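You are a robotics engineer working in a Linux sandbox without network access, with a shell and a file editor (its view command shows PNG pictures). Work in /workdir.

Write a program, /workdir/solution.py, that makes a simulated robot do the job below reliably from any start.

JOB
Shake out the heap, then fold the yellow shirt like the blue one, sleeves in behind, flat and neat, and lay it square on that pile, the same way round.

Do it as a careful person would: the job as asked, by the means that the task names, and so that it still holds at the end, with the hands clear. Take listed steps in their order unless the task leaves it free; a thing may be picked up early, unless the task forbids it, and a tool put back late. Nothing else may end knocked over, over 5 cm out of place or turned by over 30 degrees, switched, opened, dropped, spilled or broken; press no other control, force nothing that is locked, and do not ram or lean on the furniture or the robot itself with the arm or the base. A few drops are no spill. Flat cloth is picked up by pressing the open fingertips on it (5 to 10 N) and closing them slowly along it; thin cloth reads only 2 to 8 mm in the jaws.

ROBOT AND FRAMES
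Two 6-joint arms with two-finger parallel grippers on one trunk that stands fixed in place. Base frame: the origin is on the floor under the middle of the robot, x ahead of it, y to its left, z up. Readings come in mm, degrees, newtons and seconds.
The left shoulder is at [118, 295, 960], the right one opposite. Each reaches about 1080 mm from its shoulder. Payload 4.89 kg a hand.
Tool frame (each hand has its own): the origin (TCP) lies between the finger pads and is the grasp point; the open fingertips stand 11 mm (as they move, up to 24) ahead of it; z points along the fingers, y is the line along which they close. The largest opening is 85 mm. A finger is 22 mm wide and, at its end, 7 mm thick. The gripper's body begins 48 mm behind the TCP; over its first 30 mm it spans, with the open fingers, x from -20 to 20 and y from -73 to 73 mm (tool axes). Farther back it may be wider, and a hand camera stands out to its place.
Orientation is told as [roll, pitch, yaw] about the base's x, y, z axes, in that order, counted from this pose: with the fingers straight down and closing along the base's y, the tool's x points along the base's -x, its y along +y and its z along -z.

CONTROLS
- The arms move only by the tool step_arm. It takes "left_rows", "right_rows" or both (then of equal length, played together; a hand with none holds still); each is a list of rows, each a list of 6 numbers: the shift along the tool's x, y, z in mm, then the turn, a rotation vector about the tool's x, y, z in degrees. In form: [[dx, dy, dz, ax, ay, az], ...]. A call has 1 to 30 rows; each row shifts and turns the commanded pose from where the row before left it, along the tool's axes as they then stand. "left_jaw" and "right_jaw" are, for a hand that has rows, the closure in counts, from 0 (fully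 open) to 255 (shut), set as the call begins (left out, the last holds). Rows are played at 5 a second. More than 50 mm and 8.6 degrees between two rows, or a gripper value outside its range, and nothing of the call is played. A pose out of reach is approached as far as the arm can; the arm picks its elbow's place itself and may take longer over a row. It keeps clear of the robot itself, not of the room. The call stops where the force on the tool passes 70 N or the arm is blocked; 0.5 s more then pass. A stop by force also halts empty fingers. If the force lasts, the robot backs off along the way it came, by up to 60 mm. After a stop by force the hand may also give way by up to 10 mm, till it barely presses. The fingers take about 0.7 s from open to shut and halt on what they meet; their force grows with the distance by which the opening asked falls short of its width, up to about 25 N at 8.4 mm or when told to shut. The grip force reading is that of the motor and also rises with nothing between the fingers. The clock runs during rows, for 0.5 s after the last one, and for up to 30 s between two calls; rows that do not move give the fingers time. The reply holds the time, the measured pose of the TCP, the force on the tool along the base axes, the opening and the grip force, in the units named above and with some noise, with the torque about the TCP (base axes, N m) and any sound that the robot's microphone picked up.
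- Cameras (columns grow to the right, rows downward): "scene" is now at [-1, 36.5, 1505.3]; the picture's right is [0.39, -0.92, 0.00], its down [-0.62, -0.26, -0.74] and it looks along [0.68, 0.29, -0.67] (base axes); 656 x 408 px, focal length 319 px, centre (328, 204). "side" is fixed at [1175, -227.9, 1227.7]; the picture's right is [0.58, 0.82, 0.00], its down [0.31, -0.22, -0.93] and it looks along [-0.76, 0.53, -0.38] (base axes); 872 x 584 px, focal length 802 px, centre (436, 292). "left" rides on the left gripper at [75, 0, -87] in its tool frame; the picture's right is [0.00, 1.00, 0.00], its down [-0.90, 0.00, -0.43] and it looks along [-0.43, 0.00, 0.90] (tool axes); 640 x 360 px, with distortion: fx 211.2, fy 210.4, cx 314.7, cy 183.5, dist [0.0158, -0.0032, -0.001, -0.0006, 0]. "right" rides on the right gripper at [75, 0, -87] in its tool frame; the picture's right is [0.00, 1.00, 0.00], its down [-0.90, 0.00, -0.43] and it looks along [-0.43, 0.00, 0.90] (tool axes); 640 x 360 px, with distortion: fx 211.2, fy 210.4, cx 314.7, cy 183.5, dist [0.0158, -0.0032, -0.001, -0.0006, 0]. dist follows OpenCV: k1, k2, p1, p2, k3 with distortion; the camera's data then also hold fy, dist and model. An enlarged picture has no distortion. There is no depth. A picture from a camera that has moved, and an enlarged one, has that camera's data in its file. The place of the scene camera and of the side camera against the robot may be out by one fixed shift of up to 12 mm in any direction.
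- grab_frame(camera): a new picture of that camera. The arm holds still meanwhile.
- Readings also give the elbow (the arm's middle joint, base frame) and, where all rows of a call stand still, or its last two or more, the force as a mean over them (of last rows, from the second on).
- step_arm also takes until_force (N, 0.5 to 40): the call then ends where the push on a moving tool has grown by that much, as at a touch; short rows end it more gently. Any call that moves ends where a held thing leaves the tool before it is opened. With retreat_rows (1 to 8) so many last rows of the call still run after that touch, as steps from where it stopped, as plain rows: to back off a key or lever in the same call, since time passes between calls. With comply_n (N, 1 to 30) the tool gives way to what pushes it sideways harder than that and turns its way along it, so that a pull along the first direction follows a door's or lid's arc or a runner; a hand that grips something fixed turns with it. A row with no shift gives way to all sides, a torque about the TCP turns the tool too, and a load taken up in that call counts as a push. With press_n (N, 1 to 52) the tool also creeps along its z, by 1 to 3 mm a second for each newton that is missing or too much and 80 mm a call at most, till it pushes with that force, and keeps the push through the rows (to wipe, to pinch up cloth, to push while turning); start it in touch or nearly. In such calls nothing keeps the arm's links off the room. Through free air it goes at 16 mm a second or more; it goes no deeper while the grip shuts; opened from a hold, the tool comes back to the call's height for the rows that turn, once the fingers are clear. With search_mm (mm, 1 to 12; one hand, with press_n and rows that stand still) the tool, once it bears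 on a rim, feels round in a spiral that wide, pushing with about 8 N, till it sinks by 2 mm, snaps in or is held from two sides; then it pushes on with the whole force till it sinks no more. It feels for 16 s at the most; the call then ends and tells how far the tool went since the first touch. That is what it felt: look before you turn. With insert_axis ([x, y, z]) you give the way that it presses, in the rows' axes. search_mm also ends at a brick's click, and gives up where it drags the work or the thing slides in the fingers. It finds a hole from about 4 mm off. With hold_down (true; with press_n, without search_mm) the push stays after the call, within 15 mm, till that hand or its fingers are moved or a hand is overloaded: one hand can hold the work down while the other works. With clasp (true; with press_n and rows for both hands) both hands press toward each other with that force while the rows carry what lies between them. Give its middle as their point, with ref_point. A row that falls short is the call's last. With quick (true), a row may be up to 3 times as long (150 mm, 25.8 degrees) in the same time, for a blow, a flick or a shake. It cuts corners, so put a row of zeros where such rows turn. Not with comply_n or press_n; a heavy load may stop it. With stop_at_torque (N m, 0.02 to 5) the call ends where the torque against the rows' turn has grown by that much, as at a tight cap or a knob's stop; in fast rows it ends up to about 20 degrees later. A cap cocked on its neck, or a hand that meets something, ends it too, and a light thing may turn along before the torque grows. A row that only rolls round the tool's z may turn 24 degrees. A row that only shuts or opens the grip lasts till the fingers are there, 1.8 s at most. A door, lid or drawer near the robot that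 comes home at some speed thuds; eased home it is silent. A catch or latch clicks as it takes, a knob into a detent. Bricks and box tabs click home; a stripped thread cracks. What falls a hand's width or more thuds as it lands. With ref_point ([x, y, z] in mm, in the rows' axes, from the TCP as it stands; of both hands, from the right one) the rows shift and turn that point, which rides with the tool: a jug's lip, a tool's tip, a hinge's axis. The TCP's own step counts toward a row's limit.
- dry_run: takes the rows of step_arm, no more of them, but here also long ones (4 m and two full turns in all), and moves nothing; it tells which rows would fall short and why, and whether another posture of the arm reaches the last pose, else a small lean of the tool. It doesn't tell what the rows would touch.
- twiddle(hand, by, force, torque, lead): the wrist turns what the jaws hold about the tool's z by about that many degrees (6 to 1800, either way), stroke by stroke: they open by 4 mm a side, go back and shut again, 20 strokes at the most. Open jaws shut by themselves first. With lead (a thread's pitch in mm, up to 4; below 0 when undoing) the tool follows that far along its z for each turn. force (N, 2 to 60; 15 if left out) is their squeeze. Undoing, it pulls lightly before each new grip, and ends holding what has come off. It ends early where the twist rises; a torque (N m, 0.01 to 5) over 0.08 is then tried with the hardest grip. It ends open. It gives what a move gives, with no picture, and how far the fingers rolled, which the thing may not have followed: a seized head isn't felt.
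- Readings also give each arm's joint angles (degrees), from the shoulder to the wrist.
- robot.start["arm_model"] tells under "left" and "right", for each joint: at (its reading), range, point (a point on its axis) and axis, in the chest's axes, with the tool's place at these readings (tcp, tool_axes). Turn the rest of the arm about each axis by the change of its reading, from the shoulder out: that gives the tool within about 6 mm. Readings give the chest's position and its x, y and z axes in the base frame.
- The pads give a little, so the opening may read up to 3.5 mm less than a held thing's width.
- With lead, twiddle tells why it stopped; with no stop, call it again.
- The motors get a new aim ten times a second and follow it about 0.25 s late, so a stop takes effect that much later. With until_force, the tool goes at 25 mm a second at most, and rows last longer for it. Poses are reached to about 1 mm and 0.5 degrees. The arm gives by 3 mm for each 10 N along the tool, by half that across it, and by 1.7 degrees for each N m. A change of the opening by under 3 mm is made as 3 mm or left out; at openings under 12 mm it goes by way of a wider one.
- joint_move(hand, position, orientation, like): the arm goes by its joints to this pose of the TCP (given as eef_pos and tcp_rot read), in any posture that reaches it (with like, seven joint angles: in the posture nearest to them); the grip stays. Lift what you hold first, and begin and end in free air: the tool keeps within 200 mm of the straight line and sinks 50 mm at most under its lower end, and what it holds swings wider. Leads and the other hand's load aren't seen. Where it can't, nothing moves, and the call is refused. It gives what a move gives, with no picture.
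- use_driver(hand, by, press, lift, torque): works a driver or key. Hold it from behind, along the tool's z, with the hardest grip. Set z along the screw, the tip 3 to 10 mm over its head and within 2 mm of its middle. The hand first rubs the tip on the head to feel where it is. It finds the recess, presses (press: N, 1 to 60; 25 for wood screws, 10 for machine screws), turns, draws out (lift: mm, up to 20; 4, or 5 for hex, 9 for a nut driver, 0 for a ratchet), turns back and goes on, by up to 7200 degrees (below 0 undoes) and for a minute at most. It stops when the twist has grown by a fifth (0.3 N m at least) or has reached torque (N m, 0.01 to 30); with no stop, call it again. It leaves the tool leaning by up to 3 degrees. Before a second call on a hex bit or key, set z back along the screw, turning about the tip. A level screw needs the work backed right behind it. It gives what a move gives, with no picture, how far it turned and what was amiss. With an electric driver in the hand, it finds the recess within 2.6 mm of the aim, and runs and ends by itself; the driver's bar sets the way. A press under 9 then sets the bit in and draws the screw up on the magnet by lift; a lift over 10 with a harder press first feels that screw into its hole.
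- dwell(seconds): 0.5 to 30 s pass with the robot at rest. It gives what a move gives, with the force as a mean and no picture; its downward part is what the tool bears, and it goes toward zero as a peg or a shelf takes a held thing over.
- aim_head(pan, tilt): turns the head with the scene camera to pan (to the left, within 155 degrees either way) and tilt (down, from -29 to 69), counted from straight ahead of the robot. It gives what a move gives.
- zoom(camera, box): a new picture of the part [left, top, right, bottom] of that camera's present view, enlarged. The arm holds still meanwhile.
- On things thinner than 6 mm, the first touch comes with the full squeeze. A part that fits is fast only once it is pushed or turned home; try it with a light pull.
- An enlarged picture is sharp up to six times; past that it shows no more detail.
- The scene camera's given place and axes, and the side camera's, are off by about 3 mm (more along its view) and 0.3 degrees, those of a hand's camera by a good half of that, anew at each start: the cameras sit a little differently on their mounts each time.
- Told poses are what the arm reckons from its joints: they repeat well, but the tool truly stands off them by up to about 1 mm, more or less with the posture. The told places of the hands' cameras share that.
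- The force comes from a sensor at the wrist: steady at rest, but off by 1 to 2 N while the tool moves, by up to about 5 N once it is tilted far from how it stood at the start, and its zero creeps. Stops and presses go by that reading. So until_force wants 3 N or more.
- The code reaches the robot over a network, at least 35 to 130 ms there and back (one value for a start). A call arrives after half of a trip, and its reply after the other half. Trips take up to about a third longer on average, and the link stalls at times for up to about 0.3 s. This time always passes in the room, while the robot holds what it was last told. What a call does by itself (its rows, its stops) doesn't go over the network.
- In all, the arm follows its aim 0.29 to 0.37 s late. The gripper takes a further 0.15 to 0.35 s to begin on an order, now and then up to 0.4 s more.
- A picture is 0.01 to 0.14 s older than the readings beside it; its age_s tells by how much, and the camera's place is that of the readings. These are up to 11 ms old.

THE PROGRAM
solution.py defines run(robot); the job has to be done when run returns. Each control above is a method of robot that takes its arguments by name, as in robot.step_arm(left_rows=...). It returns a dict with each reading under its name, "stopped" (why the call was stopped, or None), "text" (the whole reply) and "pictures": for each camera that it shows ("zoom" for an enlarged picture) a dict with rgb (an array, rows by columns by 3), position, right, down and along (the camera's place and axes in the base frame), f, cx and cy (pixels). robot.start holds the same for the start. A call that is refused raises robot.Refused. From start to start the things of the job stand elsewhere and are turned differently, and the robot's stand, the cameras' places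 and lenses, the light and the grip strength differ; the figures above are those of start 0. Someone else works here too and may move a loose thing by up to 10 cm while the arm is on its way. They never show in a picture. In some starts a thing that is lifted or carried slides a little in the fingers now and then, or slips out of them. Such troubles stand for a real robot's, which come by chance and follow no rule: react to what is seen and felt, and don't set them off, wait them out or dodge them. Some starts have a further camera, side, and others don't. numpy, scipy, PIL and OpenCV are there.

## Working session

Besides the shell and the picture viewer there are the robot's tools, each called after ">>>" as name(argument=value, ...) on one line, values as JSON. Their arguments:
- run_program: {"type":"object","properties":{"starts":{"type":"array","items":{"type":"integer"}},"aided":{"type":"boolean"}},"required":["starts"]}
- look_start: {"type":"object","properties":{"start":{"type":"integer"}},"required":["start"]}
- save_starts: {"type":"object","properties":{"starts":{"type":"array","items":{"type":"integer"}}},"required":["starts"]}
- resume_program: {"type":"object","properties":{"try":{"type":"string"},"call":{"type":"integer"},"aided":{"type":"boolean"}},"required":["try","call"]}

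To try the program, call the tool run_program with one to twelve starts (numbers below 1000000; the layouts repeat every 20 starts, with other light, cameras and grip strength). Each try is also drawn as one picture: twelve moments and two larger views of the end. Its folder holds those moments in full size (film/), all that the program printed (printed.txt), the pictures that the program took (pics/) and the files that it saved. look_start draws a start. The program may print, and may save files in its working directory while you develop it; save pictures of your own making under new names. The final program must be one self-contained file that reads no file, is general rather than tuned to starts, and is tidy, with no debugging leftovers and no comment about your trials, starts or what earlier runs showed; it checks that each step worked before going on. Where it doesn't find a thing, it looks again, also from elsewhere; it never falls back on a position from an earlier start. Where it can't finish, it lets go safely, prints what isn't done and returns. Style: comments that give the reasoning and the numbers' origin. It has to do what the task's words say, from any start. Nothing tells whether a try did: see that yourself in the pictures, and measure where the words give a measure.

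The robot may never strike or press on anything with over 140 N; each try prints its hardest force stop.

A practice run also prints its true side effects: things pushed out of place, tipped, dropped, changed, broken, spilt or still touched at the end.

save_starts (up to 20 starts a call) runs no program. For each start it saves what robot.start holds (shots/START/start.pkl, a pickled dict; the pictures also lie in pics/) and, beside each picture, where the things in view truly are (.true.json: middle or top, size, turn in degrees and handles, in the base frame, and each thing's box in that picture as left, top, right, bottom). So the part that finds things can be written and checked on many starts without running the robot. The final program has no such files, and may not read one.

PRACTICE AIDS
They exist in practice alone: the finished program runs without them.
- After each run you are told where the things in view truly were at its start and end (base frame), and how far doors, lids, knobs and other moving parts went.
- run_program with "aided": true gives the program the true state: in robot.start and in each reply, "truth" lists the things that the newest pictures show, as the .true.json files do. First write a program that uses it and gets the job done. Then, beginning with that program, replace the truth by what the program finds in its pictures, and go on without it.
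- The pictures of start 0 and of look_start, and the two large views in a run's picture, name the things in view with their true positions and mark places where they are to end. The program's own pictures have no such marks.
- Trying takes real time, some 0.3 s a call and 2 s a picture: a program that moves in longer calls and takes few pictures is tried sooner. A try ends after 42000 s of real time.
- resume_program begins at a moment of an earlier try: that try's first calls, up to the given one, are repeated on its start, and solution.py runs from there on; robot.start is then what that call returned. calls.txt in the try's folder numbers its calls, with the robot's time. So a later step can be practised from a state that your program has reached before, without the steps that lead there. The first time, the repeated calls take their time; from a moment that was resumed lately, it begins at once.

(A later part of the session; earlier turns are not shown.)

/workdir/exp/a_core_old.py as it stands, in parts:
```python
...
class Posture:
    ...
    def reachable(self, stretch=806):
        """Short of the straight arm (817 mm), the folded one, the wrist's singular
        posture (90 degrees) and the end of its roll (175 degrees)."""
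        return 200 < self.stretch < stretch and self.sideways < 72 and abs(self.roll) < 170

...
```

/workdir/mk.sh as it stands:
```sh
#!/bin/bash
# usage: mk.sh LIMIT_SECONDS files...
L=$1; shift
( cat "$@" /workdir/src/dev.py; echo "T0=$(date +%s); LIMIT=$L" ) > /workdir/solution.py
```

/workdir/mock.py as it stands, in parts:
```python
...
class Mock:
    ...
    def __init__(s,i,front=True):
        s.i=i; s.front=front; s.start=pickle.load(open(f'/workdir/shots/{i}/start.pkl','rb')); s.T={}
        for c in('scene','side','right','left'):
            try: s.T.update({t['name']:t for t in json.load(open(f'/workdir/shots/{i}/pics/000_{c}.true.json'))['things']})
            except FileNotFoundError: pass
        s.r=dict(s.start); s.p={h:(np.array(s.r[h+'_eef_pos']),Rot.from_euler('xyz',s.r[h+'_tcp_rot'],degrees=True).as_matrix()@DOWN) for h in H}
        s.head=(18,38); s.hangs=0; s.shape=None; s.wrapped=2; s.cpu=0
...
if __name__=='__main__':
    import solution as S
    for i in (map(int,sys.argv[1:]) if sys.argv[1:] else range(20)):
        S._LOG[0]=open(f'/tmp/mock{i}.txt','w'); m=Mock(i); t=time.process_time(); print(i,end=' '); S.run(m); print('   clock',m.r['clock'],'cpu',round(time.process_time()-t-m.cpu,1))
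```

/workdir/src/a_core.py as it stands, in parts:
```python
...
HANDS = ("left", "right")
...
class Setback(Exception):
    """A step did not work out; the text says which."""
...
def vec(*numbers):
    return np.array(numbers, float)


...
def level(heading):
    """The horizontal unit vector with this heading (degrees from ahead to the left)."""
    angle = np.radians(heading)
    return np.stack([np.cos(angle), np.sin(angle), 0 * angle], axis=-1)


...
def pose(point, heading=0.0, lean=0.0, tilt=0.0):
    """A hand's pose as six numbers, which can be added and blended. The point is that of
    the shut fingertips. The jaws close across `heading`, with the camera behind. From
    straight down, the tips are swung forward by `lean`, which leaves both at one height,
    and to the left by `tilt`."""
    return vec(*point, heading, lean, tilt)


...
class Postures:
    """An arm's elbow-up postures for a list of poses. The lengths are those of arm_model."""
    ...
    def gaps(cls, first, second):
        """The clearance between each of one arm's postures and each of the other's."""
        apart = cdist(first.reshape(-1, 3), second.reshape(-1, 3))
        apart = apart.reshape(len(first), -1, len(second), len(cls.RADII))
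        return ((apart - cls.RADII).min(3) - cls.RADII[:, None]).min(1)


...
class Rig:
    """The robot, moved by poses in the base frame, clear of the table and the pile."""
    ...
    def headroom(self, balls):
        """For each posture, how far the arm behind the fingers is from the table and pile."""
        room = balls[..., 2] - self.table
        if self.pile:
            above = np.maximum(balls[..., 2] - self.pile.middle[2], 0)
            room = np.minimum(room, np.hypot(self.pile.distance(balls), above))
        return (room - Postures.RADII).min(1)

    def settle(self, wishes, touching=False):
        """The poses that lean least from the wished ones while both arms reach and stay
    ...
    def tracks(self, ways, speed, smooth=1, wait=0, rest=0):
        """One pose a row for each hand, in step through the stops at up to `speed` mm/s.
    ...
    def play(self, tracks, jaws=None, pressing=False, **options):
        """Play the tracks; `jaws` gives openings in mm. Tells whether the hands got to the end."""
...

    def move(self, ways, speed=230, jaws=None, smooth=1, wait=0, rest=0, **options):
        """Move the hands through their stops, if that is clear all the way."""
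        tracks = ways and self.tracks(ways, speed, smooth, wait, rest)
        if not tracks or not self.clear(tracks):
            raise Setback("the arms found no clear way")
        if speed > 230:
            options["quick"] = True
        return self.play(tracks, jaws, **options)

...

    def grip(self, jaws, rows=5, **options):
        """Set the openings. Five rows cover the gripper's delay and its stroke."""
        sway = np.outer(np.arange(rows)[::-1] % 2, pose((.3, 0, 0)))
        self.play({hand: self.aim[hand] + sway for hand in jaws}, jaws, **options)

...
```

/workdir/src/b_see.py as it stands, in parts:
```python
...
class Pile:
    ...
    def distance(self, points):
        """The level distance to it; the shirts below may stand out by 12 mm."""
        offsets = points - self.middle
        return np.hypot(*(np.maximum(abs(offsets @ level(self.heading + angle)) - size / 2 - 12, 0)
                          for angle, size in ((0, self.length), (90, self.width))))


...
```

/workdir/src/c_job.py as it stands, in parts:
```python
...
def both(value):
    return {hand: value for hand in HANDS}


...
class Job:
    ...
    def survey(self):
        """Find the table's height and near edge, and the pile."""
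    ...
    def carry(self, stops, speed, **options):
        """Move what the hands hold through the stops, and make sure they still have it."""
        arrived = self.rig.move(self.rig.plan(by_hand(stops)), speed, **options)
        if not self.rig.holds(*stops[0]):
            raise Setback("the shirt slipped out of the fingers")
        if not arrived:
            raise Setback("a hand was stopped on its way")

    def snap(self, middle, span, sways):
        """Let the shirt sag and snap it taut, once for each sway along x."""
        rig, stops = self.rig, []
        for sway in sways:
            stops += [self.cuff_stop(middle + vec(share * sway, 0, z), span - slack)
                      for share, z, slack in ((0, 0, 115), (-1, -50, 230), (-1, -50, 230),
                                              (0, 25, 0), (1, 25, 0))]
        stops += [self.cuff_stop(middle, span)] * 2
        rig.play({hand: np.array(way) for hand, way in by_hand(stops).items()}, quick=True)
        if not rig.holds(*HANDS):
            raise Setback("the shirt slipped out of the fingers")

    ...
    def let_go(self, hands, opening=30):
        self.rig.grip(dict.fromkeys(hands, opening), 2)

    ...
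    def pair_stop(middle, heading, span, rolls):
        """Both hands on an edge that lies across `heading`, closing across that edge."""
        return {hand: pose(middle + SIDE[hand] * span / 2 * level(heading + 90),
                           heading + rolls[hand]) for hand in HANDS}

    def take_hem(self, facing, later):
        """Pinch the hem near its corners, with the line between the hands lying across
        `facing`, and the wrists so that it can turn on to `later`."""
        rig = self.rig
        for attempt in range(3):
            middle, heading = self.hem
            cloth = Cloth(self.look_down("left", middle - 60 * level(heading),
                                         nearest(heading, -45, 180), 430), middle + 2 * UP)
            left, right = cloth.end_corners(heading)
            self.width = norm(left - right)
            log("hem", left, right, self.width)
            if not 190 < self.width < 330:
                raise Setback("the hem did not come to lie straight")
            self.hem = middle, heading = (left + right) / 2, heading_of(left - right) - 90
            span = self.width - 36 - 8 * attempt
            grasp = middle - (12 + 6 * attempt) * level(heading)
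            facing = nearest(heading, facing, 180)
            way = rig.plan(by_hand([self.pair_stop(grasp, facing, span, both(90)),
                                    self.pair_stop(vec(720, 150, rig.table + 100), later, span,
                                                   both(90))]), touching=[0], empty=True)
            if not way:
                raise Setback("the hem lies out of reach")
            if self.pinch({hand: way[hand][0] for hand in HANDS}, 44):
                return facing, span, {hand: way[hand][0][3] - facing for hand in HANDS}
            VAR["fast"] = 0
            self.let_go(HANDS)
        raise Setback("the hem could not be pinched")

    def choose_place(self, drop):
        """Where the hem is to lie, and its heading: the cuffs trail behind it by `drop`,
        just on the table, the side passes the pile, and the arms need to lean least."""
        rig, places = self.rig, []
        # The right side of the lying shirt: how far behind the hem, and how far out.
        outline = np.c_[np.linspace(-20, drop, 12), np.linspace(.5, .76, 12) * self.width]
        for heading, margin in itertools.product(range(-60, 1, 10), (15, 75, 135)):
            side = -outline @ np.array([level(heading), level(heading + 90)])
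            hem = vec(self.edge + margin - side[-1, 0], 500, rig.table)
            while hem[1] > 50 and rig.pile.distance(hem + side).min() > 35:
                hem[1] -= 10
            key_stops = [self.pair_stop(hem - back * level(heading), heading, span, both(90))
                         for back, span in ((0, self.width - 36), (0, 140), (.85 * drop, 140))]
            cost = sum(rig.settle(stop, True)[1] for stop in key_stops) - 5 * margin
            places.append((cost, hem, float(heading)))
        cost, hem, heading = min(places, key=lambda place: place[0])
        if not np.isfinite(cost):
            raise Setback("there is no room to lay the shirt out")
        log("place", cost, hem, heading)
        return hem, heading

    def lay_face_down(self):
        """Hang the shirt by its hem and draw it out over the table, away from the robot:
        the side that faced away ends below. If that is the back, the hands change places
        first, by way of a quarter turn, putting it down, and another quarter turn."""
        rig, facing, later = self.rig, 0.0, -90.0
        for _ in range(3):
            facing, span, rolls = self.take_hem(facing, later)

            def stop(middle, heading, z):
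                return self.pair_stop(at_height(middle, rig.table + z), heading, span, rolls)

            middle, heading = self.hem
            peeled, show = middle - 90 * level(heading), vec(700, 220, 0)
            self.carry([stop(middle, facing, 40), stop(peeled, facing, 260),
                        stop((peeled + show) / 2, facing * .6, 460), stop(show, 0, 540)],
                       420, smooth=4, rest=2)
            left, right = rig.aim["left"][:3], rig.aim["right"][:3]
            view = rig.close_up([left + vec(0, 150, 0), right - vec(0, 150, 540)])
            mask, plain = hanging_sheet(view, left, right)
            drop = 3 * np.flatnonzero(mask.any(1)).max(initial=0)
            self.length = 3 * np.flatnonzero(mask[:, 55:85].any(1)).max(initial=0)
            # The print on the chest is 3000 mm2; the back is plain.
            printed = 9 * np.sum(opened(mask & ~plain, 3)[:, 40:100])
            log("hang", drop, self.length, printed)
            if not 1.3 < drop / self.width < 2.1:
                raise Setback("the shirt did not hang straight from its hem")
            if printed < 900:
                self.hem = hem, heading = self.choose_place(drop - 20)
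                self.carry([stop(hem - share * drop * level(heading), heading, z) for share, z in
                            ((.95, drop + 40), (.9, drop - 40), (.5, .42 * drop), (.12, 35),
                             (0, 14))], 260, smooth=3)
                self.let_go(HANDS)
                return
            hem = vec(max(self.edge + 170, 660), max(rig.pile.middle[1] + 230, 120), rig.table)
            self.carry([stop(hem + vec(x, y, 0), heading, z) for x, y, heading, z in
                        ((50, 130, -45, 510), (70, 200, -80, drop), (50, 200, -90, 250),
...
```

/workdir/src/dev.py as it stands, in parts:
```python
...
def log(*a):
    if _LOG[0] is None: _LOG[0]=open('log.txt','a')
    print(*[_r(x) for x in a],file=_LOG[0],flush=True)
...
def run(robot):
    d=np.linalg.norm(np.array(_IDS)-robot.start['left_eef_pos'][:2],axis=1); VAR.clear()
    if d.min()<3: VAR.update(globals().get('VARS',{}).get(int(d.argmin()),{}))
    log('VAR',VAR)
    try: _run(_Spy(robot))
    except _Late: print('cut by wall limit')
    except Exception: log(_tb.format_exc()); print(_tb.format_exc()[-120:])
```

```bash
cd /workdir; python3 - <<'E'
s=open('src/c_job.py').read()
s=s.replace("((0, 0, 115), (-1, -50, 230), (-1, -50, 230),\n                                              (0, 25, 0), (1, 25, 0))","((0, 0, 110), (-.8, -50, 220), (-.8, -50, 220),\n                                              (0, 25, 0), (.8, 25, 0))")
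open('src/c_job.py','w').write(s)
s=open('mock.py').read()
s=s.replace("        s.r=dict(s.start); s.p=","        s.T.setdefault('folded blue shirt',dict(name='folded blue shirt',centre=[809,-83,768],yaw=-97))\n        s.r=dict(s.start); s.p=")
open('mock.py','w').write(s)
E
./mk.sh 8400 src/a_core.py src/b_see.py src/c_job.py exp/e4.py; wc -l solution.py src/*; python3 mock.py 2>&1 | grep -v '^$' | grep -v '\^\^'; for i in 0 3 9 11; do grep -A30 Traceback /tmp/mock$i.txt | grep File | cut -c1-250; done
```

```text
  1042 solution.py
   297 src/a_core.py
   238 src/b_see.py
   406 src/c_job.py
    43 src/dev.py
  2026 total
0 n.py", line 263, in move
    raise Setback("the arms found no clear way")
solution.Setback: the arms found no clear way
   clock 85.7 cpu 0.5
1 n.py", line 263, in move
    raise Setback("the arms found no clear way")
solution.Setback: the arms found no clear way
   clock 85.4 cpu 0.5
2 n.py", line 263, in move
    raise Setback("the arms found no clear way")
solution.Setback: the arms found no clear way
   clock 81.5 cpu 0.5
3 lace
    raise Setback("there is no room to lay the shirt out")
solution.Setback: there is no room to lay the shirt out
   clock 85.5 cpu 0.5
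4 n.py", line 263, in move
    raise Setback("the arms found no clear way")
solution.Setback: the arms found no clear way
   clock 85.4 cpu 0.4
5 n.py", line 263, in move
    raise Setback("the arms found no clear way")
solution.Setback: the arms found no clear way
   clock 85.7 cpu 0.5
6 n.py", line 263, in move
    raise Setback("the arms found no clear way")
solution.Setback: the arms found no clear way
   clock 80.6 cpu 0.5
7 n.py", line 263, in move
    raise Setback("the arms found no clear way")
solution.Setback: the arms found no clear way
   clock 85.7 cpu 0.4
8 n.py", line 263, in move
    raise Setback("the arms found no clear way")
solution.Setback: the arms found no clear way
   clock 85.4 cpu 0.4
9 n.py", line 263, in move
    raise Setback("the arms found no clear way")
solution.Setback: the arms found no clear way
   clock 85.7 cpu 0.4
10 flat 93.7
   clock 139.2 cpu 0.7
11 n.py", line 263, in move
    raise Setback("the arms found no clear way")
solution.Setback: the arms found no clear way
   clock 81.2 cpu 0.6
12 n.py", line 263, in move
    raise Setback("the arms found no clear way")
solution.Setback: the arms found no clear way
   clock 85.4 cpu 0.5
13 n.py", line 263, in move
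    raise Setback("the arms found no clear way")
solution.Setback: the arms found no clear way
   clock 81.2 cpu 0.5
14 n.py", line 263, in move
    raise Setback("the arms found no clear way")
solution.Setback: the arms found no clear way
   clock 86.4 cpu 0.5
15 n.py", line 263, in move
    raise Setback("the arms found no clear way")
solution.Setback: the arms found no clear way
   clock 86.0 cpu 0.5
16 n.py", line 263, in move
    raise Setback("the arms found no clear way")
solution.Setback: the arms found no clear way
   clock 86.0 cpu 0.5
17 n.py", line 263, in move
    raise Setback("the arms found no clear way")
solution.Setback: the arms found no clear way
   clock 85.2 cpu 0.5
18 flat 98.6
   clock 141.1 cpu 0.7
19 n.py", line 263, in move
    raise Setback("the arms found no clear way")
solution.Setback: the arms found no clear way
   clock 85.4 cpu 0.5
  File "/workdir/solution.py", line 1039, in run
  File "/workdir/solution.py", line 987, in run
  File "/workdir/solution.py", line 913, in lay_face_down
  File "/workdir/solution.py", line 761, in carry
  File "/workdir/solution.py", line 263, in move
  File "/workdir/solution.py", line 1039, in run
  File "/workdir/solution.py", line 987, in run
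  File "/workdir/solution.py", line 927, in lay_face_down
  File "/workdir/solution.py", line 896, in choose_place
  File "/workdir/solution.py", line 1039, in run
  File "/workdir/solution.py", line 987, in run
  File "/workdir/solution.py", line 913, in lay_face_down
  File "/workdir/solution.py", line 761, in carry
  File "/workdir/solution.py", line 263, in move
  File "/workdir/solution.py", line 1039, in run
  File "/workdir/solution.py", line 987, in run
  File "/workdir/solution.py", line 913, in lay_face_down
  File "/workdir/solution.py", line 761, in carry
  File "/workdir/solution.py", line 263, in move
```

```bash
cd /workdir; python3 - <<'E'
s=open('mock.py').read()
s=s.replace("""    import solution as S
""","""    import solution as S
    np.set_printoptions(precision=0,suppress=True,linewidth=200); why=[]
    _c,_p=S.Rig.clear,S.Rig.plan
    def clear(r,tr):
        ok=_c(r,tr)
        if not ok:
            n=len(next(iter(tr.values()))); T={h:tr.get(h,np.tile(r.aim[h],(n,1))) for h in H}; A={h:S.Postures(h,T[h]) for h in H}
            g=S.Postures.gaps(A['left'].balls,A['right'].balls).diagonal(); k=g.argmin()
            if g[k]<=-4: S.log('WHY gap',g[k],T['left'][k],T['right'][k])
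            for h in tr:
                if not A[h].reachable.all(): k=np.argmin(A[h].reachable); S.log('WHY reach',h,k,n,T[h][k],A[h].stretch[k])
                hr=r.headroom(A[h].balls)
                if hr.min()<=0: S.log('WHY room',h,T[h][hr.argmin()],hr.min())
        return ok
    def plan(r,ways,touching=(),empty=False,**kw):
        o=_p(r,ways,touching,empty,**kw)
        if o is None:
            for k,w in enumerate(zip(*ways.values())):
                if not np.isfinite(r.settle(dict(zip(ways,w)),k in touching)[1]): S.log('WHY stop',k,w,[r.settle({h:x},k in touching)[1] for h,x in zip(ways,w)])
        return o
    S.Rig.clear,S.Rig.plan=clear,plan
""")
s=s.replace("print(i,end=' '); S.run(m); print('   clock',m.r['clock'],'cpu',round(time.process_time()-t-m.cpu,1))","""out=sys.stdout; sys.stdout=io.StringIO(); S.run(m); txt=sys.stdout.getvalue(); sys.stdout=out
        print(i,txt.strip().split('\\n')[-1],'| clock',m.r['clock'],'cpu',round(time.process_time()-t-m.cpu,1),*[l[:230] for l in open(f'/tmp/mock{i}.txt').read().split('\\n') if l.startswith(('WHY','place'))][-3:])""")
open('mock.py','w').write(s)
E
python3 mock.py 0 1 3 5 9 10 11 18
```

```text
0 solution.Setback: the arms found no clear way | clock 85.7 cpu 0.7 WHY reach right 8 17 [762.2, 158.2, 1209.7, 130.8, -21.2, -26.3] 821.89
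1 solution.Setback: the arms found no clear way | clock 85.4 cpu 0.5 WHY reach right 9 17 [747.5, 144.4, 1216.2, 126.4, -0.2, -25.1] 813.73
3 solution.Setback: there is no room to lay the shirt out | clock 85.5 cpu 0.6
5 solution.Setback: the arms found no clear way | clock 85.7 cpu 0.5 WHY reach right 9 16 [738.3, 134.6, 1226.7, 119.3, 7.7, -23.1] 813.84
9 solution.Setback: the arms found no clear way | clock 85.7 cpu 0.5 WHY reach right 8 17 [768.9, 154.8, 1203.1, 135.3, -11.1, -27.6] 810.04
10 flat 93.7 | clock 139.2 cpu 0.8 place 1329.0 [902.0, 170.0, 730.0] -50.0
11 solution.Setback: the arms found no clear way | clock 81.2 cpu 0.5 WHY reach right 9 16 [738.1, 130.9, 1226.7, 119.3, 7.8, -23.1] 811.9
18 flat 98.6 | clock 141.1 cpu 0.7 place 1653.0 [903.5, 190.0, 730.0] -50.0
```

```bash
cd /workdir; python3 - <<'E'
s=open('src/a_core.py').read()
a=s.index("    def move(self"); b=s.index("    def grip(self")
s=s[:a]+'''    def repaired(self, ways):
        """The ways, if need be with settled stops put in between till they are clear."""
        for _ in range(3):
            if not ways or self.clear(self.tracks(ways, 240)):
                return ways
            ways = self.plan({hand: [stop for last, coming in zip([self.aim[hand], *way], way)
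                                     for stop in ((last + coming) / 2, coming)]
                              for hand, way in ways.items()})
        return None

    def move(self, ways, speed=230, jaws=None, smooth=1, wait=0, rest=0, **options):
        """Move the hands through their stops. Tells whether they got to the end."""
        ways = self.repaired(ways)
        if not ways:
            raise Setback("the arms found no clear way")
        if speed > 230:
            options["quick"] = True
        return self.play(self.tracks(ways, speed, smooth, wait, rest), jaws, **options)

    def travel(self, ways, jaws=None):
        """Take empty hands along their ways: together if that is clear, else in turns."""
        for first in (None, *ways):
            order = {hand: way if not first else way + [way[-1]] if hand == first else
                     [way[0]] + way for hand, way in ways.items()}
            if self.clear(self.tracks(order, 240)):
                return self.move(order, 620, jaws)
        return self.move(ways, 620, jaws)

'''+s[b:]
open('src/a_core.py','w').write(s)
E
./mk.sh 8400 src/a_core.py src/b_see.py src/c_job.py exp/e4.py; python3 mock.py | cut -c1-330
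cat > /tmp/c.py <<'E'
from mock import *; import solution as S; from solution import *
np.set_printoptions(precision=0,suppress=True,linewidth=200)
m=Mock(3); print(m.T['folded blue shirt']); j=Job(m); j.survey(); rig=j.rig; print(rig.pile.middle,rig.pile.heading,j.edge,rig.table); W=260; drop=420
outline = np.c_[np.linspace(-20, drop, 12), np.linspace(.5, .76, 12) * W]
for heading in range(-70,1,10):
    side = -outline @ np.array([level(heading), level(heading + 90)])
    hem = vec(j.edge + 15 - side[-1, 0], 500, rig.table)
    while hem[1] > 50 and rig.pile.distance(hem + side).min() > 35: hem[1] -= 10
    print(heading,hem,[(rig.settle(st,True)[1],[rig.settle({h:st[h]},True)[1] for h in HANDS]) for st in [j.pair_stop(hem - back * level(heading), heading, span, both(90)) for back, span in ((0, W - 36), (0, 140), (.85 * drop, 140))]])
E
python3 /tmp/c.py | sed 's/np.float64//g'
```

```text
0 solution.Setback: there is no room to lay the shirt out | clock 90.0 cpu 0.7 WHY reach right 11 17 [767.1, 162.1, 1204.9, 134.0, -24.9, -27.2] 815.9
1 flat 98.2 | clock 140.1 cpu 0.8 WHY reach right 12 16 [741.9, 140.1, 1222.5, 122.1, 2.6, -23.9] 816.41 place 1005.0 [863.6, 120.0, 730.0] -60.0 WHY reach left 9 24 [755.9, 531.1, 1170.9, -150.0, -19.4, -2.3] 673.12
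2 flat 94.0 | clock 139.8 cpu 0.9 WHY reach right 11 17 [758.6, 173.0, 1202.6, 135.5, -21.5, -27.6] 812.1 place 2589.0 [904.3, 220.0, 730.0] -50.0
3 solution.Setback: there is no room to lay the shirt out | clock 85.5 cpu 0.6
4 solution.Setback: there is no room to lay the shirt out | clock 89.5 cpu 0.6 WHY reach right 12 16 [748.9, 133.4, 1222.5, 122.2, 2.6, -23.9] 817.36
5 flat 97.7 | clock 139.7 cpu 0.8 WHY reach right 11 15 [746.6, 140.5, 1217.3, 125.7, 4.2, -24.9] 811.68 place 285.0 [882.1, 150.0, 730.0] -40.0
6 solution.Setback: the arms found no clear way | clock 84.7 cpu 0.9 WHY reach left 5 24 [735.0, 501.0, 1229.4, -136.0, 9.2, 34.5] 719.51 WHY reach left 5 27 [735.5, 503.2, 1228.8, -136.6, 9.3, 34.9] 721.16 WHY reach left 6 28 [740.3, 526.8, 1223.2, -143.0, 2.2, 39.7] 702.45
7 solution.Setback: there is no room to lay the shirt out | clock 89.8 cpu 0.7 WHY reach right 11 16 [762.9, 149.5, 1209.2, 131.2, -7.9, -26.4] 815.03
8 flat 97.2 | clock 139.5 cpu 0.8 WHY reach right 12 15 [731.2, 125.9, 1234.6, 113.9, 10.7, -21.6] 812.0 place 141.0 [896.2, 110.0, 730.0] -20.0
9 solution.Setback: there is no room to lay the shirt out | clock 89.8 cpu 0.6 WHY reach right 11 16 [762.6, 150.7, 1209.2, 131.2, -7.9, -26.4] 815.48
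10 flat 93.7 | clock 139.2 cpu 0.8 place 1329.0 [902.0, 170.0, 730.0] -50.0
11 flat 93.2 | clock 128.2 cpu 0.8 WHY reach right 11 15 [746.4, 135.8, 1217.2, 125.8, 4.2, -24.9] 809.13 place -15.0 [828.8, 50.0, 730.0] -60.0 WHY reach left 2 21 [705.6, 393.6, 1246.8, -116.3, -2.6, -13.1] 812.2
12 flat 97.6 | clock 151.7 cpu 0.8 WHY reach right 12 16 [742.0, 141.2, 1222.5, 122.1, 2.6, -23.9] 816.98 place 177.0 [854.3, 150.0, 730.0] -50.0
13 flat 93.4 | clock 127.7 cpu 0.7 WHY reach right 11 16 [753.5, 159.4, 1209.0, 131.2, -8.0, -26.4] 814.33 place 1329.0 [903.1, 170.0, 730.0] -50.0
14 solution.Setback: there is no room to lay the shirt out | clock 90.7 cpu 0.6 WHY reach right 11 17 [758.9, 171.2, 1202.4, 135.6, -21.6, -27.7] 810.86
15 solution.Setback: there is no room to lay the shirt out | clock 90.1 cpu 0.6 WHY reach right 11 16 [753.4, 155.0, 1208.9, 131.3, -8.1, -26.5] 811.65
16 solution.Setback: the arms found no clear way | clock 90.1 cpu 0.8 WHY reach left 5 24 [734.9, 508.8, 1228.5, -134.5, 8.9, 33.4] 719.04 WHY reach left 5 27 [735.3, 510.9, 1228.0, -135.0, 9.0, 33.8] 720.41 WHY reach left 6 28 [740.7, 538.6, 1221.5, -141.9, 0.7, 39.0] 697.44
17 flat 97.0 | clock 139.1 cpu 0.7 WHY reach right 11 15 [746.6, 138.9, 1217.2, 125.7, 4.2, -24.9] 810.79 place 177.0 [896.0, 120.0, 730.0] -20.0
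18 flat 98.6 | clock 141.1 cpu 0.7 place 1653.0 [903.5, 190.0, 730.0] -50.0
19 flat 98.2 | clock 140.8 cpu 0.8 WHY reach right 12 16 [741.7, 138.6, 1222.6, 122.1, 2.7, -23.9] 815.54 place 1005.0 [862.3, 120.0, 730.0] -60.0 WHY reach left 9 25 [752.8, 532.3, 1178.1, -150.0, -19.8, 11.3] 651.51
{'name': 'folded blue shirt', 'centre': [700.0, -51.0, 768.0], 'size': [184.0, 183.0, 26.0], 'yaw': -69.0, 'tilt': 0, 'foot_top_z': [756.0, 781.0], 'box': [-20, 171, 102, 266]}
[701. -51. 780.] 21.037511825561523 515.0 730.0
-70 [859. 170. 730.] [((inf), [(144.0), (0.0)]), ((324.0), [(0.0), (36.0)]), (inf, [(0.0), inf])]
-60 [911. 160. 730.] [((900.0), [(576.0), (36.0)]), ((inf), [(144.0), (324.0)]), (inf, [(0.0), inf])]
-50 [951. 130. 730.] [(inf, [inf, (144.0)]), ((inf), [(1296.0), (324.0)]), ((576.0), [(0.0), (576.0)])]
-40 [979. 140. 730.] [(inf, [inf, (324.0)]), (inf, [inf, (900.0)]), ((180.0), [(0.0), (144.0)])]
-30 [993. 160. 730.] [(inf, [inf, (900.0)]), (inf, [inf, inf]), ((72.0), [(0.0), (36.0)])]
-20 [992. 200. 730.] [(inf, [inf, inf]), (inf, [inf, inf]), ((72.0), [(0.0), (0.0)])]
-10 [978. 240. 730.] [(inf, [inf, inf]), (inf, [inf, inf]), ((72.0), [(0.0), (0.0)])]
0 [950. 270. 730.] [(inf, [(0.0), inf]), (inf, [(0.0), inf]), ((72.0), [(0.0), (0.0)])]
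```

```bash
cd /workdir; python3 - <<'E'
s=open('src/c_job.py').read()
a=s.index("    def choose_place"); b=s.index("    def lay_face_down")
s=s[:a]+'''    def choose_place(self, drop, stop):
        """Choose where the hem is to lie: the cuffs trail behind it by `drop`, just on the
        table, the side passes the pile, and the arms need to lean least, now and at the
        folds. Returns the stops that draw the shirt out to there."""
        rig, places = self.rig, []
        # The right side of the lying shirt: how far behind the hem, and how far out.
        outline = np.c_[np.linspace(-20, drop - 20, 12), np.linspace(.5, .76, 12) * self.width]
        for heading, margin in itertools.product((-50., -40., -30., -20.), (10, 50, 90)):
            forward, left = level(heading), level(heading + 90)
            side = -outline @ np.array([forward, left])
            hem = vec(self.edge + margin - side[-1, 0], 500, rig.table)
            while hem[1] > 50 and rig.pile.distance(hem + side).min() > 35:
                hem[1] -= 10
            stops = [stop(hem - share * drop * forward, heading, z) for share, z in
                     ((.95, drop + 40), (.9, drop - 40), (.5, .42 * drop), (.12, 35), (0, 14))]
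            folds = [self.pair_stop(hem - .8 * drop * forward, heading, 140, both(90)),
                     {"left": pose(hem + self.width / 2 * left, heading)}]
            cost = (sum(rig.settle(fold, True)[1] for fold in folds) + rig.settle(stops[-1])[1] / 2
                    + rig.settle(stops[0])[1] / 9 - 12 * margin)
            places.append((cost, (hem, heading), stops))
        cost, self.hem, stops = min(places, key=lambda place: place[0])
        if not np.isfinite(cost):
            raise Setback("there is no room to lay the shirt out")
        log("place", cost, self.hem)
        return stops

'''+s[b:]
a=s.index("                self.hem = hem, heading = self.choose_place"); b=s.index("                self.let_go(HANDS)\n                return")
s=s[:a]+"                self.carry(self.choose_place(drop, stop), 260, smooth=3)\n"+s[b:]
s=s.replace("stop((peeled + show) / 2, facing * .6, 460)","stop((peeled + show) / 2 - vec(50, 0, 0), facing * .6, 460)")
open('src/c_job.py','w').write(s)
E
./mk.sh 8400 src/a_core.py src/b_see.py src/c_job.py exp/e4.py; python3 mock.py | cut -c1-230; grep -v truth /tmp/mock3.txt | sed 's/F\[[^]]*\]//g; s/real=[0-9]*//' | cut -c1-230
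```

```text
0 flat 97.4 | clock 139.7 cpu 0.8 place 1626.0 [[990.5, 180.0, 730.0], -20.0]
1 flat 97.0 | clock 138.7 cpu 0.8 place 487.0 [[941.2, 140.0, 730.0], -20.0]
2 flat 93.5 | clock 138.7 cpu 0.8 place 709.0 [[942.6, 220.0, 730.0], -30.0]
3 flat 92.8 | clock 128.0 cpu 0.8 place 1312.0 [[991.4, 200.0, 730.0], -20.0]
4 flat 97.0 | clock 151.5 cpu 0.8 place 1729.0 [[990.3, 100.0, 730.0], -20.0]
5 flat 97.4 | clock 139.7 cpu 0.7 place -89.0 [[931.2, 160.0, 730.0], -20.0]
6 flat 92.2 | clock 127.8 cpu 0.7 place 499.0 [[943.0, 140.0, 730.0], -20.0]
7 flat 97.4 | clock 139.4 cpu 0.7 place 1977.0 [[990.5, 170.0, 730.0], -20.0]
8 flat 96.5 | clock 138.6 cpu 0.7 place -140.0 [[971.2, 100.0, 730.0], -20.0]
9 solution.Setback: no fold plan | clock 127.2 cpu 0.7 place 1977.0 [[990.3, 160.0, 730.0], -20.0] WHY stop 0 [[929.8, 52.9, 730.0, -19.6, 0.0, 0.0]] [inf]
10 flat 93.1 | clock 137.7 cpu 0.8 place 547.0 [[939.7, 190.0, 730.0], -30.0]
11 flat 92.5 | clock 127.5 cpu 0.9 place -621.0 [[928.5, 50.0, 730.0], -20.0]
12 flat 97.0 | clock 150.7 cpu 0.9 place -89.0 [[931.2, 170.0, 730.0], -20.0]
13 flat 92.5 | clock 126.9 cpu 0.7 place 537.0 [[940.7, 190.0, 730.0], -20.0]
14 flat 98.2 | clock 140.7 cpu 0.8 place 547.0 [[940.2, 180.0, 730.0], -30.0]
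15 flat 97.5 | clock 139.7 cpu 0.8 place 462.0 [[980.5, 160.0, 730.0], -20.0]
16 flat 97.5 | clock 139.7 cpu 0.8 place 537.0 [[940.5, 190.0, 730.0], -20.0]
17 flat 96.3 | clock 138.7 cpu 0.8 place -149.0 [[971.0, 110.0, 730.0], -20.0]
18 flat 98.0 | clock 140.5 cpu 0.8 place 709.0 [[940.7, 200.0, 730.0], -30.0]
19 flat 96.8 | clock 138.7 cpu 0.8 place 487.0 [[940.7, 140.0, 730.0], -20.0]
VAR {'fast': 1, 'tip_parity': 0}
#1 survey>go step 3 {'quick': True} t=1.2  | l [500, 720, 1104] [0, 0, 0]  w85.1 | r [500, -230, 1104] [0, 0, 30]  w85.1 
#2 survey>turn_head aim_  {'pan': 18.0, 'tilt': 38.0} t=1.2  
#3 survey>turn_head grab  {'camera': 'scene'} t=None  
#4 survey>go step 4 {'quick': True} t=2.6  | l [570, 260, 1194] [0, 0, 0]  w85.1 | r [500, -230, 1104] [0, 0, 30]  w85.1 
#5 survey grab  {'camera': 'left'} t=None  
#6 survey>overview>go step 4 {'quick': True} t=4.1  | l [500, 720, 1104] [0, 0, 0]  w85.1 | r [500, -230, 1104] [0, 0, 30]  w85.1 
#7 survey>overview grab  {'camera': 'scene'} t=None  
#8 survey>overview>go step 1 {'quick': True} t=5.0  | l [500, 720, 1104] [0, 0, 0]  w85.1 | r [500, -230, 1104] [0, 0, 30]  w85.1 
#9 survey>overview grab  {'camera': 'scene'} t=None  
#10 survey>feel_height>go step 3 {'quick': True, 'left_jaw': 255} t=6.2  | l [585, 600, 814] [0, 0, 19]  w4 | r [500, -230, 1104] [0, 0, 30]  w85.1 
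#11 survey>feel_height step 28 {'until_force': 3} t=9.1  | l [585, 600, 754] [0, 0, 19]  w4 STOP touch
#12 survey>find_pile>look_down>go step 4 {'quick': True, 'right_jaw': 0} t=10.6  | l [535, 720, 1104] [0, 0, 0]  w4 | r [758, -31, 1022] [0, 10, 20]  w85.0 
#13 survey>find_pile>look_down grab  {'camera': 'right'} t=None  
#14 survey>feel_height>go step 2 {'quick': True, 'right_jaw': 255} t=11.7  | l [535, 720, 1104] [0, 0, 0]  w4 | r [700, -51, 839] [0, 0, 30]  w4 
#15 survey>feel_height step 28 {'until_force': 3} t=13.5  | r [700, -51, 804] [0, 0, 30]  w4 STOP touch
#16 survey>find_pile>look_down>go step 2 {'quick': True, 'right_jaw': 0} t=14.6  | l [535, 720, 1104] [0, 0, 0]  w4 | r [756, -31, 1022] [0, 10, 20]  w85.0 
#17 survey>find_pile>look_down grab  {'camera': 'right'} t=None  
survey 730.0 515.0 [700.5, -50.5, 780.0] 21.04 186.67 185.81 {'name': 'folded blue shirt', 'centre': [700.0, -51.0, 768.0], 'size': [184.0, 183.0, 26.0], 'yaw': -69.0, 'tilt': 0, 'foot_top_z': [756.0, 781.0], 'box': [-20, 171, 102
#18 take_cuffs>lift_heap>overview>go step 3 {'quick': True} t=15.8  | l [535, 720, 1104] [0, 0, 0]  w4 | r [535, -230, 1104] [0, 0, 30]  w85.0 
#19 take_cuffs>lift_heap>overview grab  {'camera': 'scene'} t=None  
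#20 take_cuffs>lift_heap>look_down>go step 4 {'quick': True, 'left_jaw': 0} t=17.2  | l [824, 331, 1037] [0, 10, -20]  w85.0 | r [535, -230, 1104] [0, 0, 30]  w85.0 
#21 take_cuffs>lift_heap>look_down grab  {'camera': 'left'} t=None  
#22 take_cuffs>lift_heap>go step 2 {'quick': True, 'left_jaw': 129} t=18.2  | l [755, 346, 844] [0, 0, -20]  w42.0 | r [535, -230, 1104] [0, 0, 30]  w85.0 
#23 take_cuffs>lift_heap step 3 {} t=19.4  | l [755, 346, 776] [0, 0, -20]  w42.0 
#24 take_cuffs>lift_heap>grip step 5 {'left_jaw': 255} t=21.0  | l [755, 346, 776] [0, 0, -20]  w4 
#25 take_cuffs>lift_heap step 13 {'quick': True, 'right_jaw': 0} t=24.2  | l [700, 80, 1590] [0, -75, -25]  w4 | r [611, -48, 1251] [0, -72, 55]  w85.0 
#26 take_cuffs>take_lowest zoom  {'camera': 'scene'} t=None  
#27 take_cuffs>take_lowest grab  {'camera': 'right'} t=None  
#28 take_cuffs>take_lowest step 4 {} t=25.6  | r [702, 83, 1266] [0, -72, 55]  w85.0 
#29 take_cuffs>take_lowest>grip step 6 {'right_jaw': 255} t=27.4  | r [702, 83, 1266] [0, -72, 55]  w4 
#30 take_cuffs>hand_over step 6 {'quick': True} t=29.2  | l [708, 464, 1266] [0, -45, -50]  w4 | r [700, 200, 1330] [0, -85, 40]  w4 
#31 take_cuffs>hand_over>grip step 3 {'left_jaw': 0} t=30.4  | l [708, 464, 1266] [0, -45, -50]  w85.0 
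#32 take_cuffs>hand_over step 13 {'quick': True} t=33.6  | l [556, 138, 941] [0, -72, -22]  w85.0 | r [700, 80, 1590] [0, -85, 40]  w4 
#33 take_cuffs>take_lowest zoom  {'camera': 'scene'} t=None  
#34 take_cuffs>take_lowest grab  {'camera': 'left'} t=None  
#35 take_cuffs>take_lowest step 4 {} t=35.0  | l [705, 78, 924] [0, -72, -22]  w85.0 
#36 take_cuffs>take_lowest>grip step 6 {'left_jaw': 255} t=36.9  | l [705, 78, 924] [0, -72, -22]  w4 
span 671.83
#37 shake_out>carry step 8 {'quick': True} t=39.1  | l [676, 546, 1247] [0, -45, -35]  w4 | r [679, -149, 1247] [0, -45, 50]  w4 
#38 shake_out>snap step 12 {'quick': True} t=42.1  | l [676, 546, 1247] [0, -45, -35]  w4 | r [679, -149, 1247] [0, -45, 50]  w4 
#39 shake_out zoom  {'camera': 'scene'} t=None  
#40 shake_out>snap step 22 {'quick': True} t=47.1  | l [676, 546, 1247] [0, -45, -35]  w4 | r [679, -149, 1247] [0, -45, 50]  w4 
#41 shake_out zoom  {'camera': 'scene'} t=None  
#42 shake_out>carry step 12 {'quick': True} t=50.1  | l [676, 536, 1247] [0, -45, -35]  w4 | r [679, -139, 1247] [0, -45, 50]  w4 
#43 shake_out>snap step 22 {'quick': True} t=55.1  | l [676, 546, 1247] [0, -45, -35]  w4 | r [679, -149, 1247] [0, -45, 50]  w4 
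#44 shake_out zoom  {'camera': 'scene'} t=None  
#45 lay_by_cuffs>carry step 15 {'quick': True} t=58.8  | l [925, 600, 834] [0, 0, -35]  w4 | r [917, 110, 831] [0, -30, 50]  w4 
#46 lay_by_cuffs>grip step 3 {'left_jaw': 0, 'right_jaw': 0} t=60.0  | l [925, 600, 834] [0, 0, -35]  w85.0 | r [917, 110, 831] [0, -30, 50]  w85.0 
#47 lay_face_down>take_hem>look_down>go step 5 {'quick': True, 'left_jaw': 0} t=61.6  | l [765, 360, 1062] [0, 10, 0]  w85.0 | r [535, -230, 1104] [0, 0, 30]  w85.0 
#48 lay_face_down>take_hem>look_down grab  {'camera': 'left'} t=None  
hem [645.0, 229.5, 732.0] [645.0, 488.8, 732.0] 259.33
#49 lay_face_down>take_hem>pinch>go step 6 {'quick': True, 'left_jaw': 123, 'right_jaw': 123} t=63.5  | l [657, 471, 768] [0, 0, 90]  w43.99999999999999 | r [657, 248, 768] [0, 0, 90]  w43.99999999999999 
#50 lay_face_down>take_hem>pinch step 2 {} t=64.5  | l [657, 471, 752] [0, 0, 90]  w43.99999999999999 | r [657, 248, 752] [0, 0, 90]  w43.99999999999999 
#51 lay_face_down>take_hem>pinch>grip step 5 {'left_jaw': 255, 'right_jaw': 255} t=66.2  | l [657, 471, 752] [0, 0, 90]  w4 | r [657, 248, 752] [0, 0, 90]  w4 
#52 lay_face_down>carry step 13 {'quick': True} t=69.5  | l [700, 332, 1294] [0, 0, 90]  w4 | r [694, 99, 1291] [-16, -23, 97]  w4 
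#53 lay_face_down zoom  {'camera': 'scene'} t=None  
hang 444 384 2961
#54 lay_face_down>carry step 14 {'quick': True} t=73.0  | l [797, 180, 768] [0, 0, 0]  w4 | r [571, 179, 768] [0, -6, 0]  w4 
#55 lay_face_down>let_go>grip step 2 {'left_jaw': 165, 'right_jaw': 165} t=74.1  | l [797, 180, 768] [0, 0, 0]  w29.999999999999996 | r [571, 179, 768] [0, -6, 0]  w29.999999999999996 
#56 lay_face_down>take_hem>look_down>go step 6 {'quick': True, 'left_jaw': 0} t=76.0  | l [685, 180, 1062] [0, 10, -90]  w85.0 | r [535, -230, 1104] [0, 0, 30]  w29.999999999999996 
#57 lay_face_down>take_hem>look_down grab  {'camera': 'left'} t=None  
hem [816.3, 179.5, 732.0] [555.0, 178.1, 732.0] 261.34
#58 lay_face_down>take_hem>pinch>go step 9 {'quick': True, 'left_jaw': 123, 'right_jaw': 123} t=78.5  | l [568, 190, 770] [0, -12, 0]  w43.99999999999999 | r [791, 191, 770] [0, 18, -180]  w43.99999999999999 
#59 lay_face_down>take_hem>pinch step 2 {} t=79.6  | l [568, 190, 754] [0, -12, 0]  w43.99999999999999 | r [791, 191, 754] [0, 18, -180]  w43.99999999999999 
#60 lay_face_down>take_hem>pinch>grip step 5 {'left_jaw': 255, 'right_jaw': 255} t=81.2  | l [568, 190, 754] [0, -12, 0]  w4 | r [791, 191, 754] [0, 18, -180]  w4 
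#61 lay_face_down>carry step 17 {'quick': True} t=85.3  | l [700, 333, 1294] [0, 0, -90]  w4 | r [694, 98, 1291] [-16, -23, 97]  w4 
#62 lay_face_down zoom  {'camera': 'scene'} t=None  
hang 444 384 0
place 1312.0 [[991.4, 200.0, 730.0], -20.0]
#63 lay_face_down>carry step 19 {'quick': True} t=89.8  | l [1023, 304, 767] [15, 12, -107]  w4 | r [944, 85, 764] [-17, -29, 78]  w4 
#64 lay_face_down>let_go>grip step 2 {'left_jaw': 165, 'right_jaw': 165} t=90.9  | l [1023, 304, 767] [15, 12, -107]  w29.999999999999996 | r [944, 85, 764] [-17, -29, 78]  w29.999999999999996 
#65 flat>look_down>go step 6 {'quick': True, 'left_jaw': 0} t=92.8  | l [771, 280, 1175] [0, 6, -20]  w85.0 | r [535, -230, 1104] [0, 0, 30]  w29.999999999999996 
#66 flat>look_down grab  {'camera': 'left'} t=None  
frame [990.1, 200.5, 730.0] -20.0 -0.03 -0.27 261.33
cuff [518.0, 186.0, 732.0] [438.73, -174.57] [534.2, 183.8, 732.0] 174.08
#67 sleeve>fold>pinch>go step 5 {'quick': True, 'left_jaw': 75} t=94.5  | l [534, 184, 765] [0, 0, -6]  w59.99999999999999 | r [535, -230, 1104] [0, 0, 30]  w29.999999999999996 
#68 sleeve>fold>pinch step 2 {} t=95.6  | l [534, 184, 749] [0, 0, -6]  w59.99999999999999 
#69 sleeve>fold>pinch>grip step 5 {'left_jaw': 255} t=97.2  | l [534, 184, 749] [0, 0, -6]  w4 
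#70 sleeve step 16 {} t=101.1  | l [879, 363, 853] [0, 0, -20]  w4 
#71 sleeve>peek zoom  {'camera': 'scene'} t=None  
#72 sleeve step 5 {} t=102.8  | l [878, 214, 776] [0, 0, -20]  w4 
#73 sleeve>let_go>grip step 2 {'left_jaw': 135} t=103.9  | l [878, 214, 776] [0, 0, -20]  w40.0 
#74 flat>look_down>go step 4 {'quick': True, 'left_jaw': 0} t=105.4  | l [769, 281, 1175] [0, 6, -20]  w85.0 | r [535, -230, 1104] [0, 0, 30]  w29.999999999999996 
#75 flat>look_down grab  {'camera': 'left'} t=None  
cuff [636.3, 515.0, 732.0] [440.0, 175.0] [650.2, 506.3, 732.0] 145.45
#76 sleeve>fold>pinch>go step 5 {'quick': True, 'left_jaw': 75} t=107.1  | l [650, 506, 765] [0, 0, -34]  w59.99999999999999 | r [535, -230, 1104] [0, 0, 30]  w29.999999999999996 
#77 sleeve>fold>pinch step 2 {} t=108.2  | l [650, 506, 749] [0, 0, -34]  w59.99999999999999 
#78 sleeve>fold>pinch>grip step 5 {'left_jaw': 255} t=109.9  | l [650, 506, 749] [0, 0, -34]  w4 
#79 sleeve step 16 {} t=113.8  | l [801, 147, 853] [0, 0, -20]  w4 
#80 sleeve>peek zoom  {'camera': 'scene'} t=None  
#81 sleeve step 5 {} t=115.5  | l [895, 261, 776] [0, 0, -20]  w4 
#82 sleeve>let_go>grip step 2 {'left_jaw': 135} t=116.6  | l [895, 261, 776] [0, 0, -20]  w40.0 
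#83 flat>look_down>go step 4 {'quick': True, 'left_jaw': 0} t=118.0  | l [769, 281, 1175] [0, 6, -20]  w85.0 | r [535, -230, 1104] [0, 0, 30]  w29.999999999999996 
#84 flat>look_down grab  {'camera': 'left'} t=None  
tuck 22 -1 136.0
#85 tuck>fold>pinch>go step 4 {'quick': True, 'left_jaw': 135} t=119.5  | l [925, 92, 769] [0, -6, -20]  w40.0 | r [535, -230, 1104] [0, 0, 30]  w29.999999999999996 
#86 tuck>fold>pinch step 2 {} t=120.6  | l [925, 92, 753] [0, -6, -20]  w40.0 
#87 tuck>fold>pinch>grip step 5 {'left_jaw': 255} t=122.2  | l [925, 92, 753] [0, -6, -20]  w4 
#88 tuck step 7 {} t=124.3  | l [951, 171, 777] [-46, -8, -11]  w4 
#89 tuck>peek zoom  {'camera': 'scene'} t=None  
#90 tuck>let_go>grip step 2 {'left_jaw': 189} t=125.4  | l [951, 171, 777] [-46, -8, -11]  w21.999999999999996 
#91 tuck step 2 {} t=126.5  | l [958, 199, 779] [-46, -13, -7]  w21.999999999999996 
#92 flat>look_down>go step 4 {'quick': True, 'left_jaw': 0} t=128.0  | l [769, 281, 1175] [0, 6, -20]  w85.0 | r [535, -230, 1104] [0, 0, 30]  w29.999999999999996 
#93 flat>look_down grab  {'camera': 'left'} t=None  
```

```bash
cd /workdir && cat mk.sh && wc -l src/*.py exp/e4.py
```

```text
#!/bin/bash
# usage: mk.sh LIMIT_SECONDS files...
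L=$1; shift
( cat "$@" /workdir/src/dev.py; echo "T0=$(date +%s); LIMIT=$L" ) > /workdir/solution.py
  307 src/a_core.py
  238 src/b_see.py
  408 src/c_job.py
   43 src/dev.py
   57 exp/e4.py
 1053 total
```

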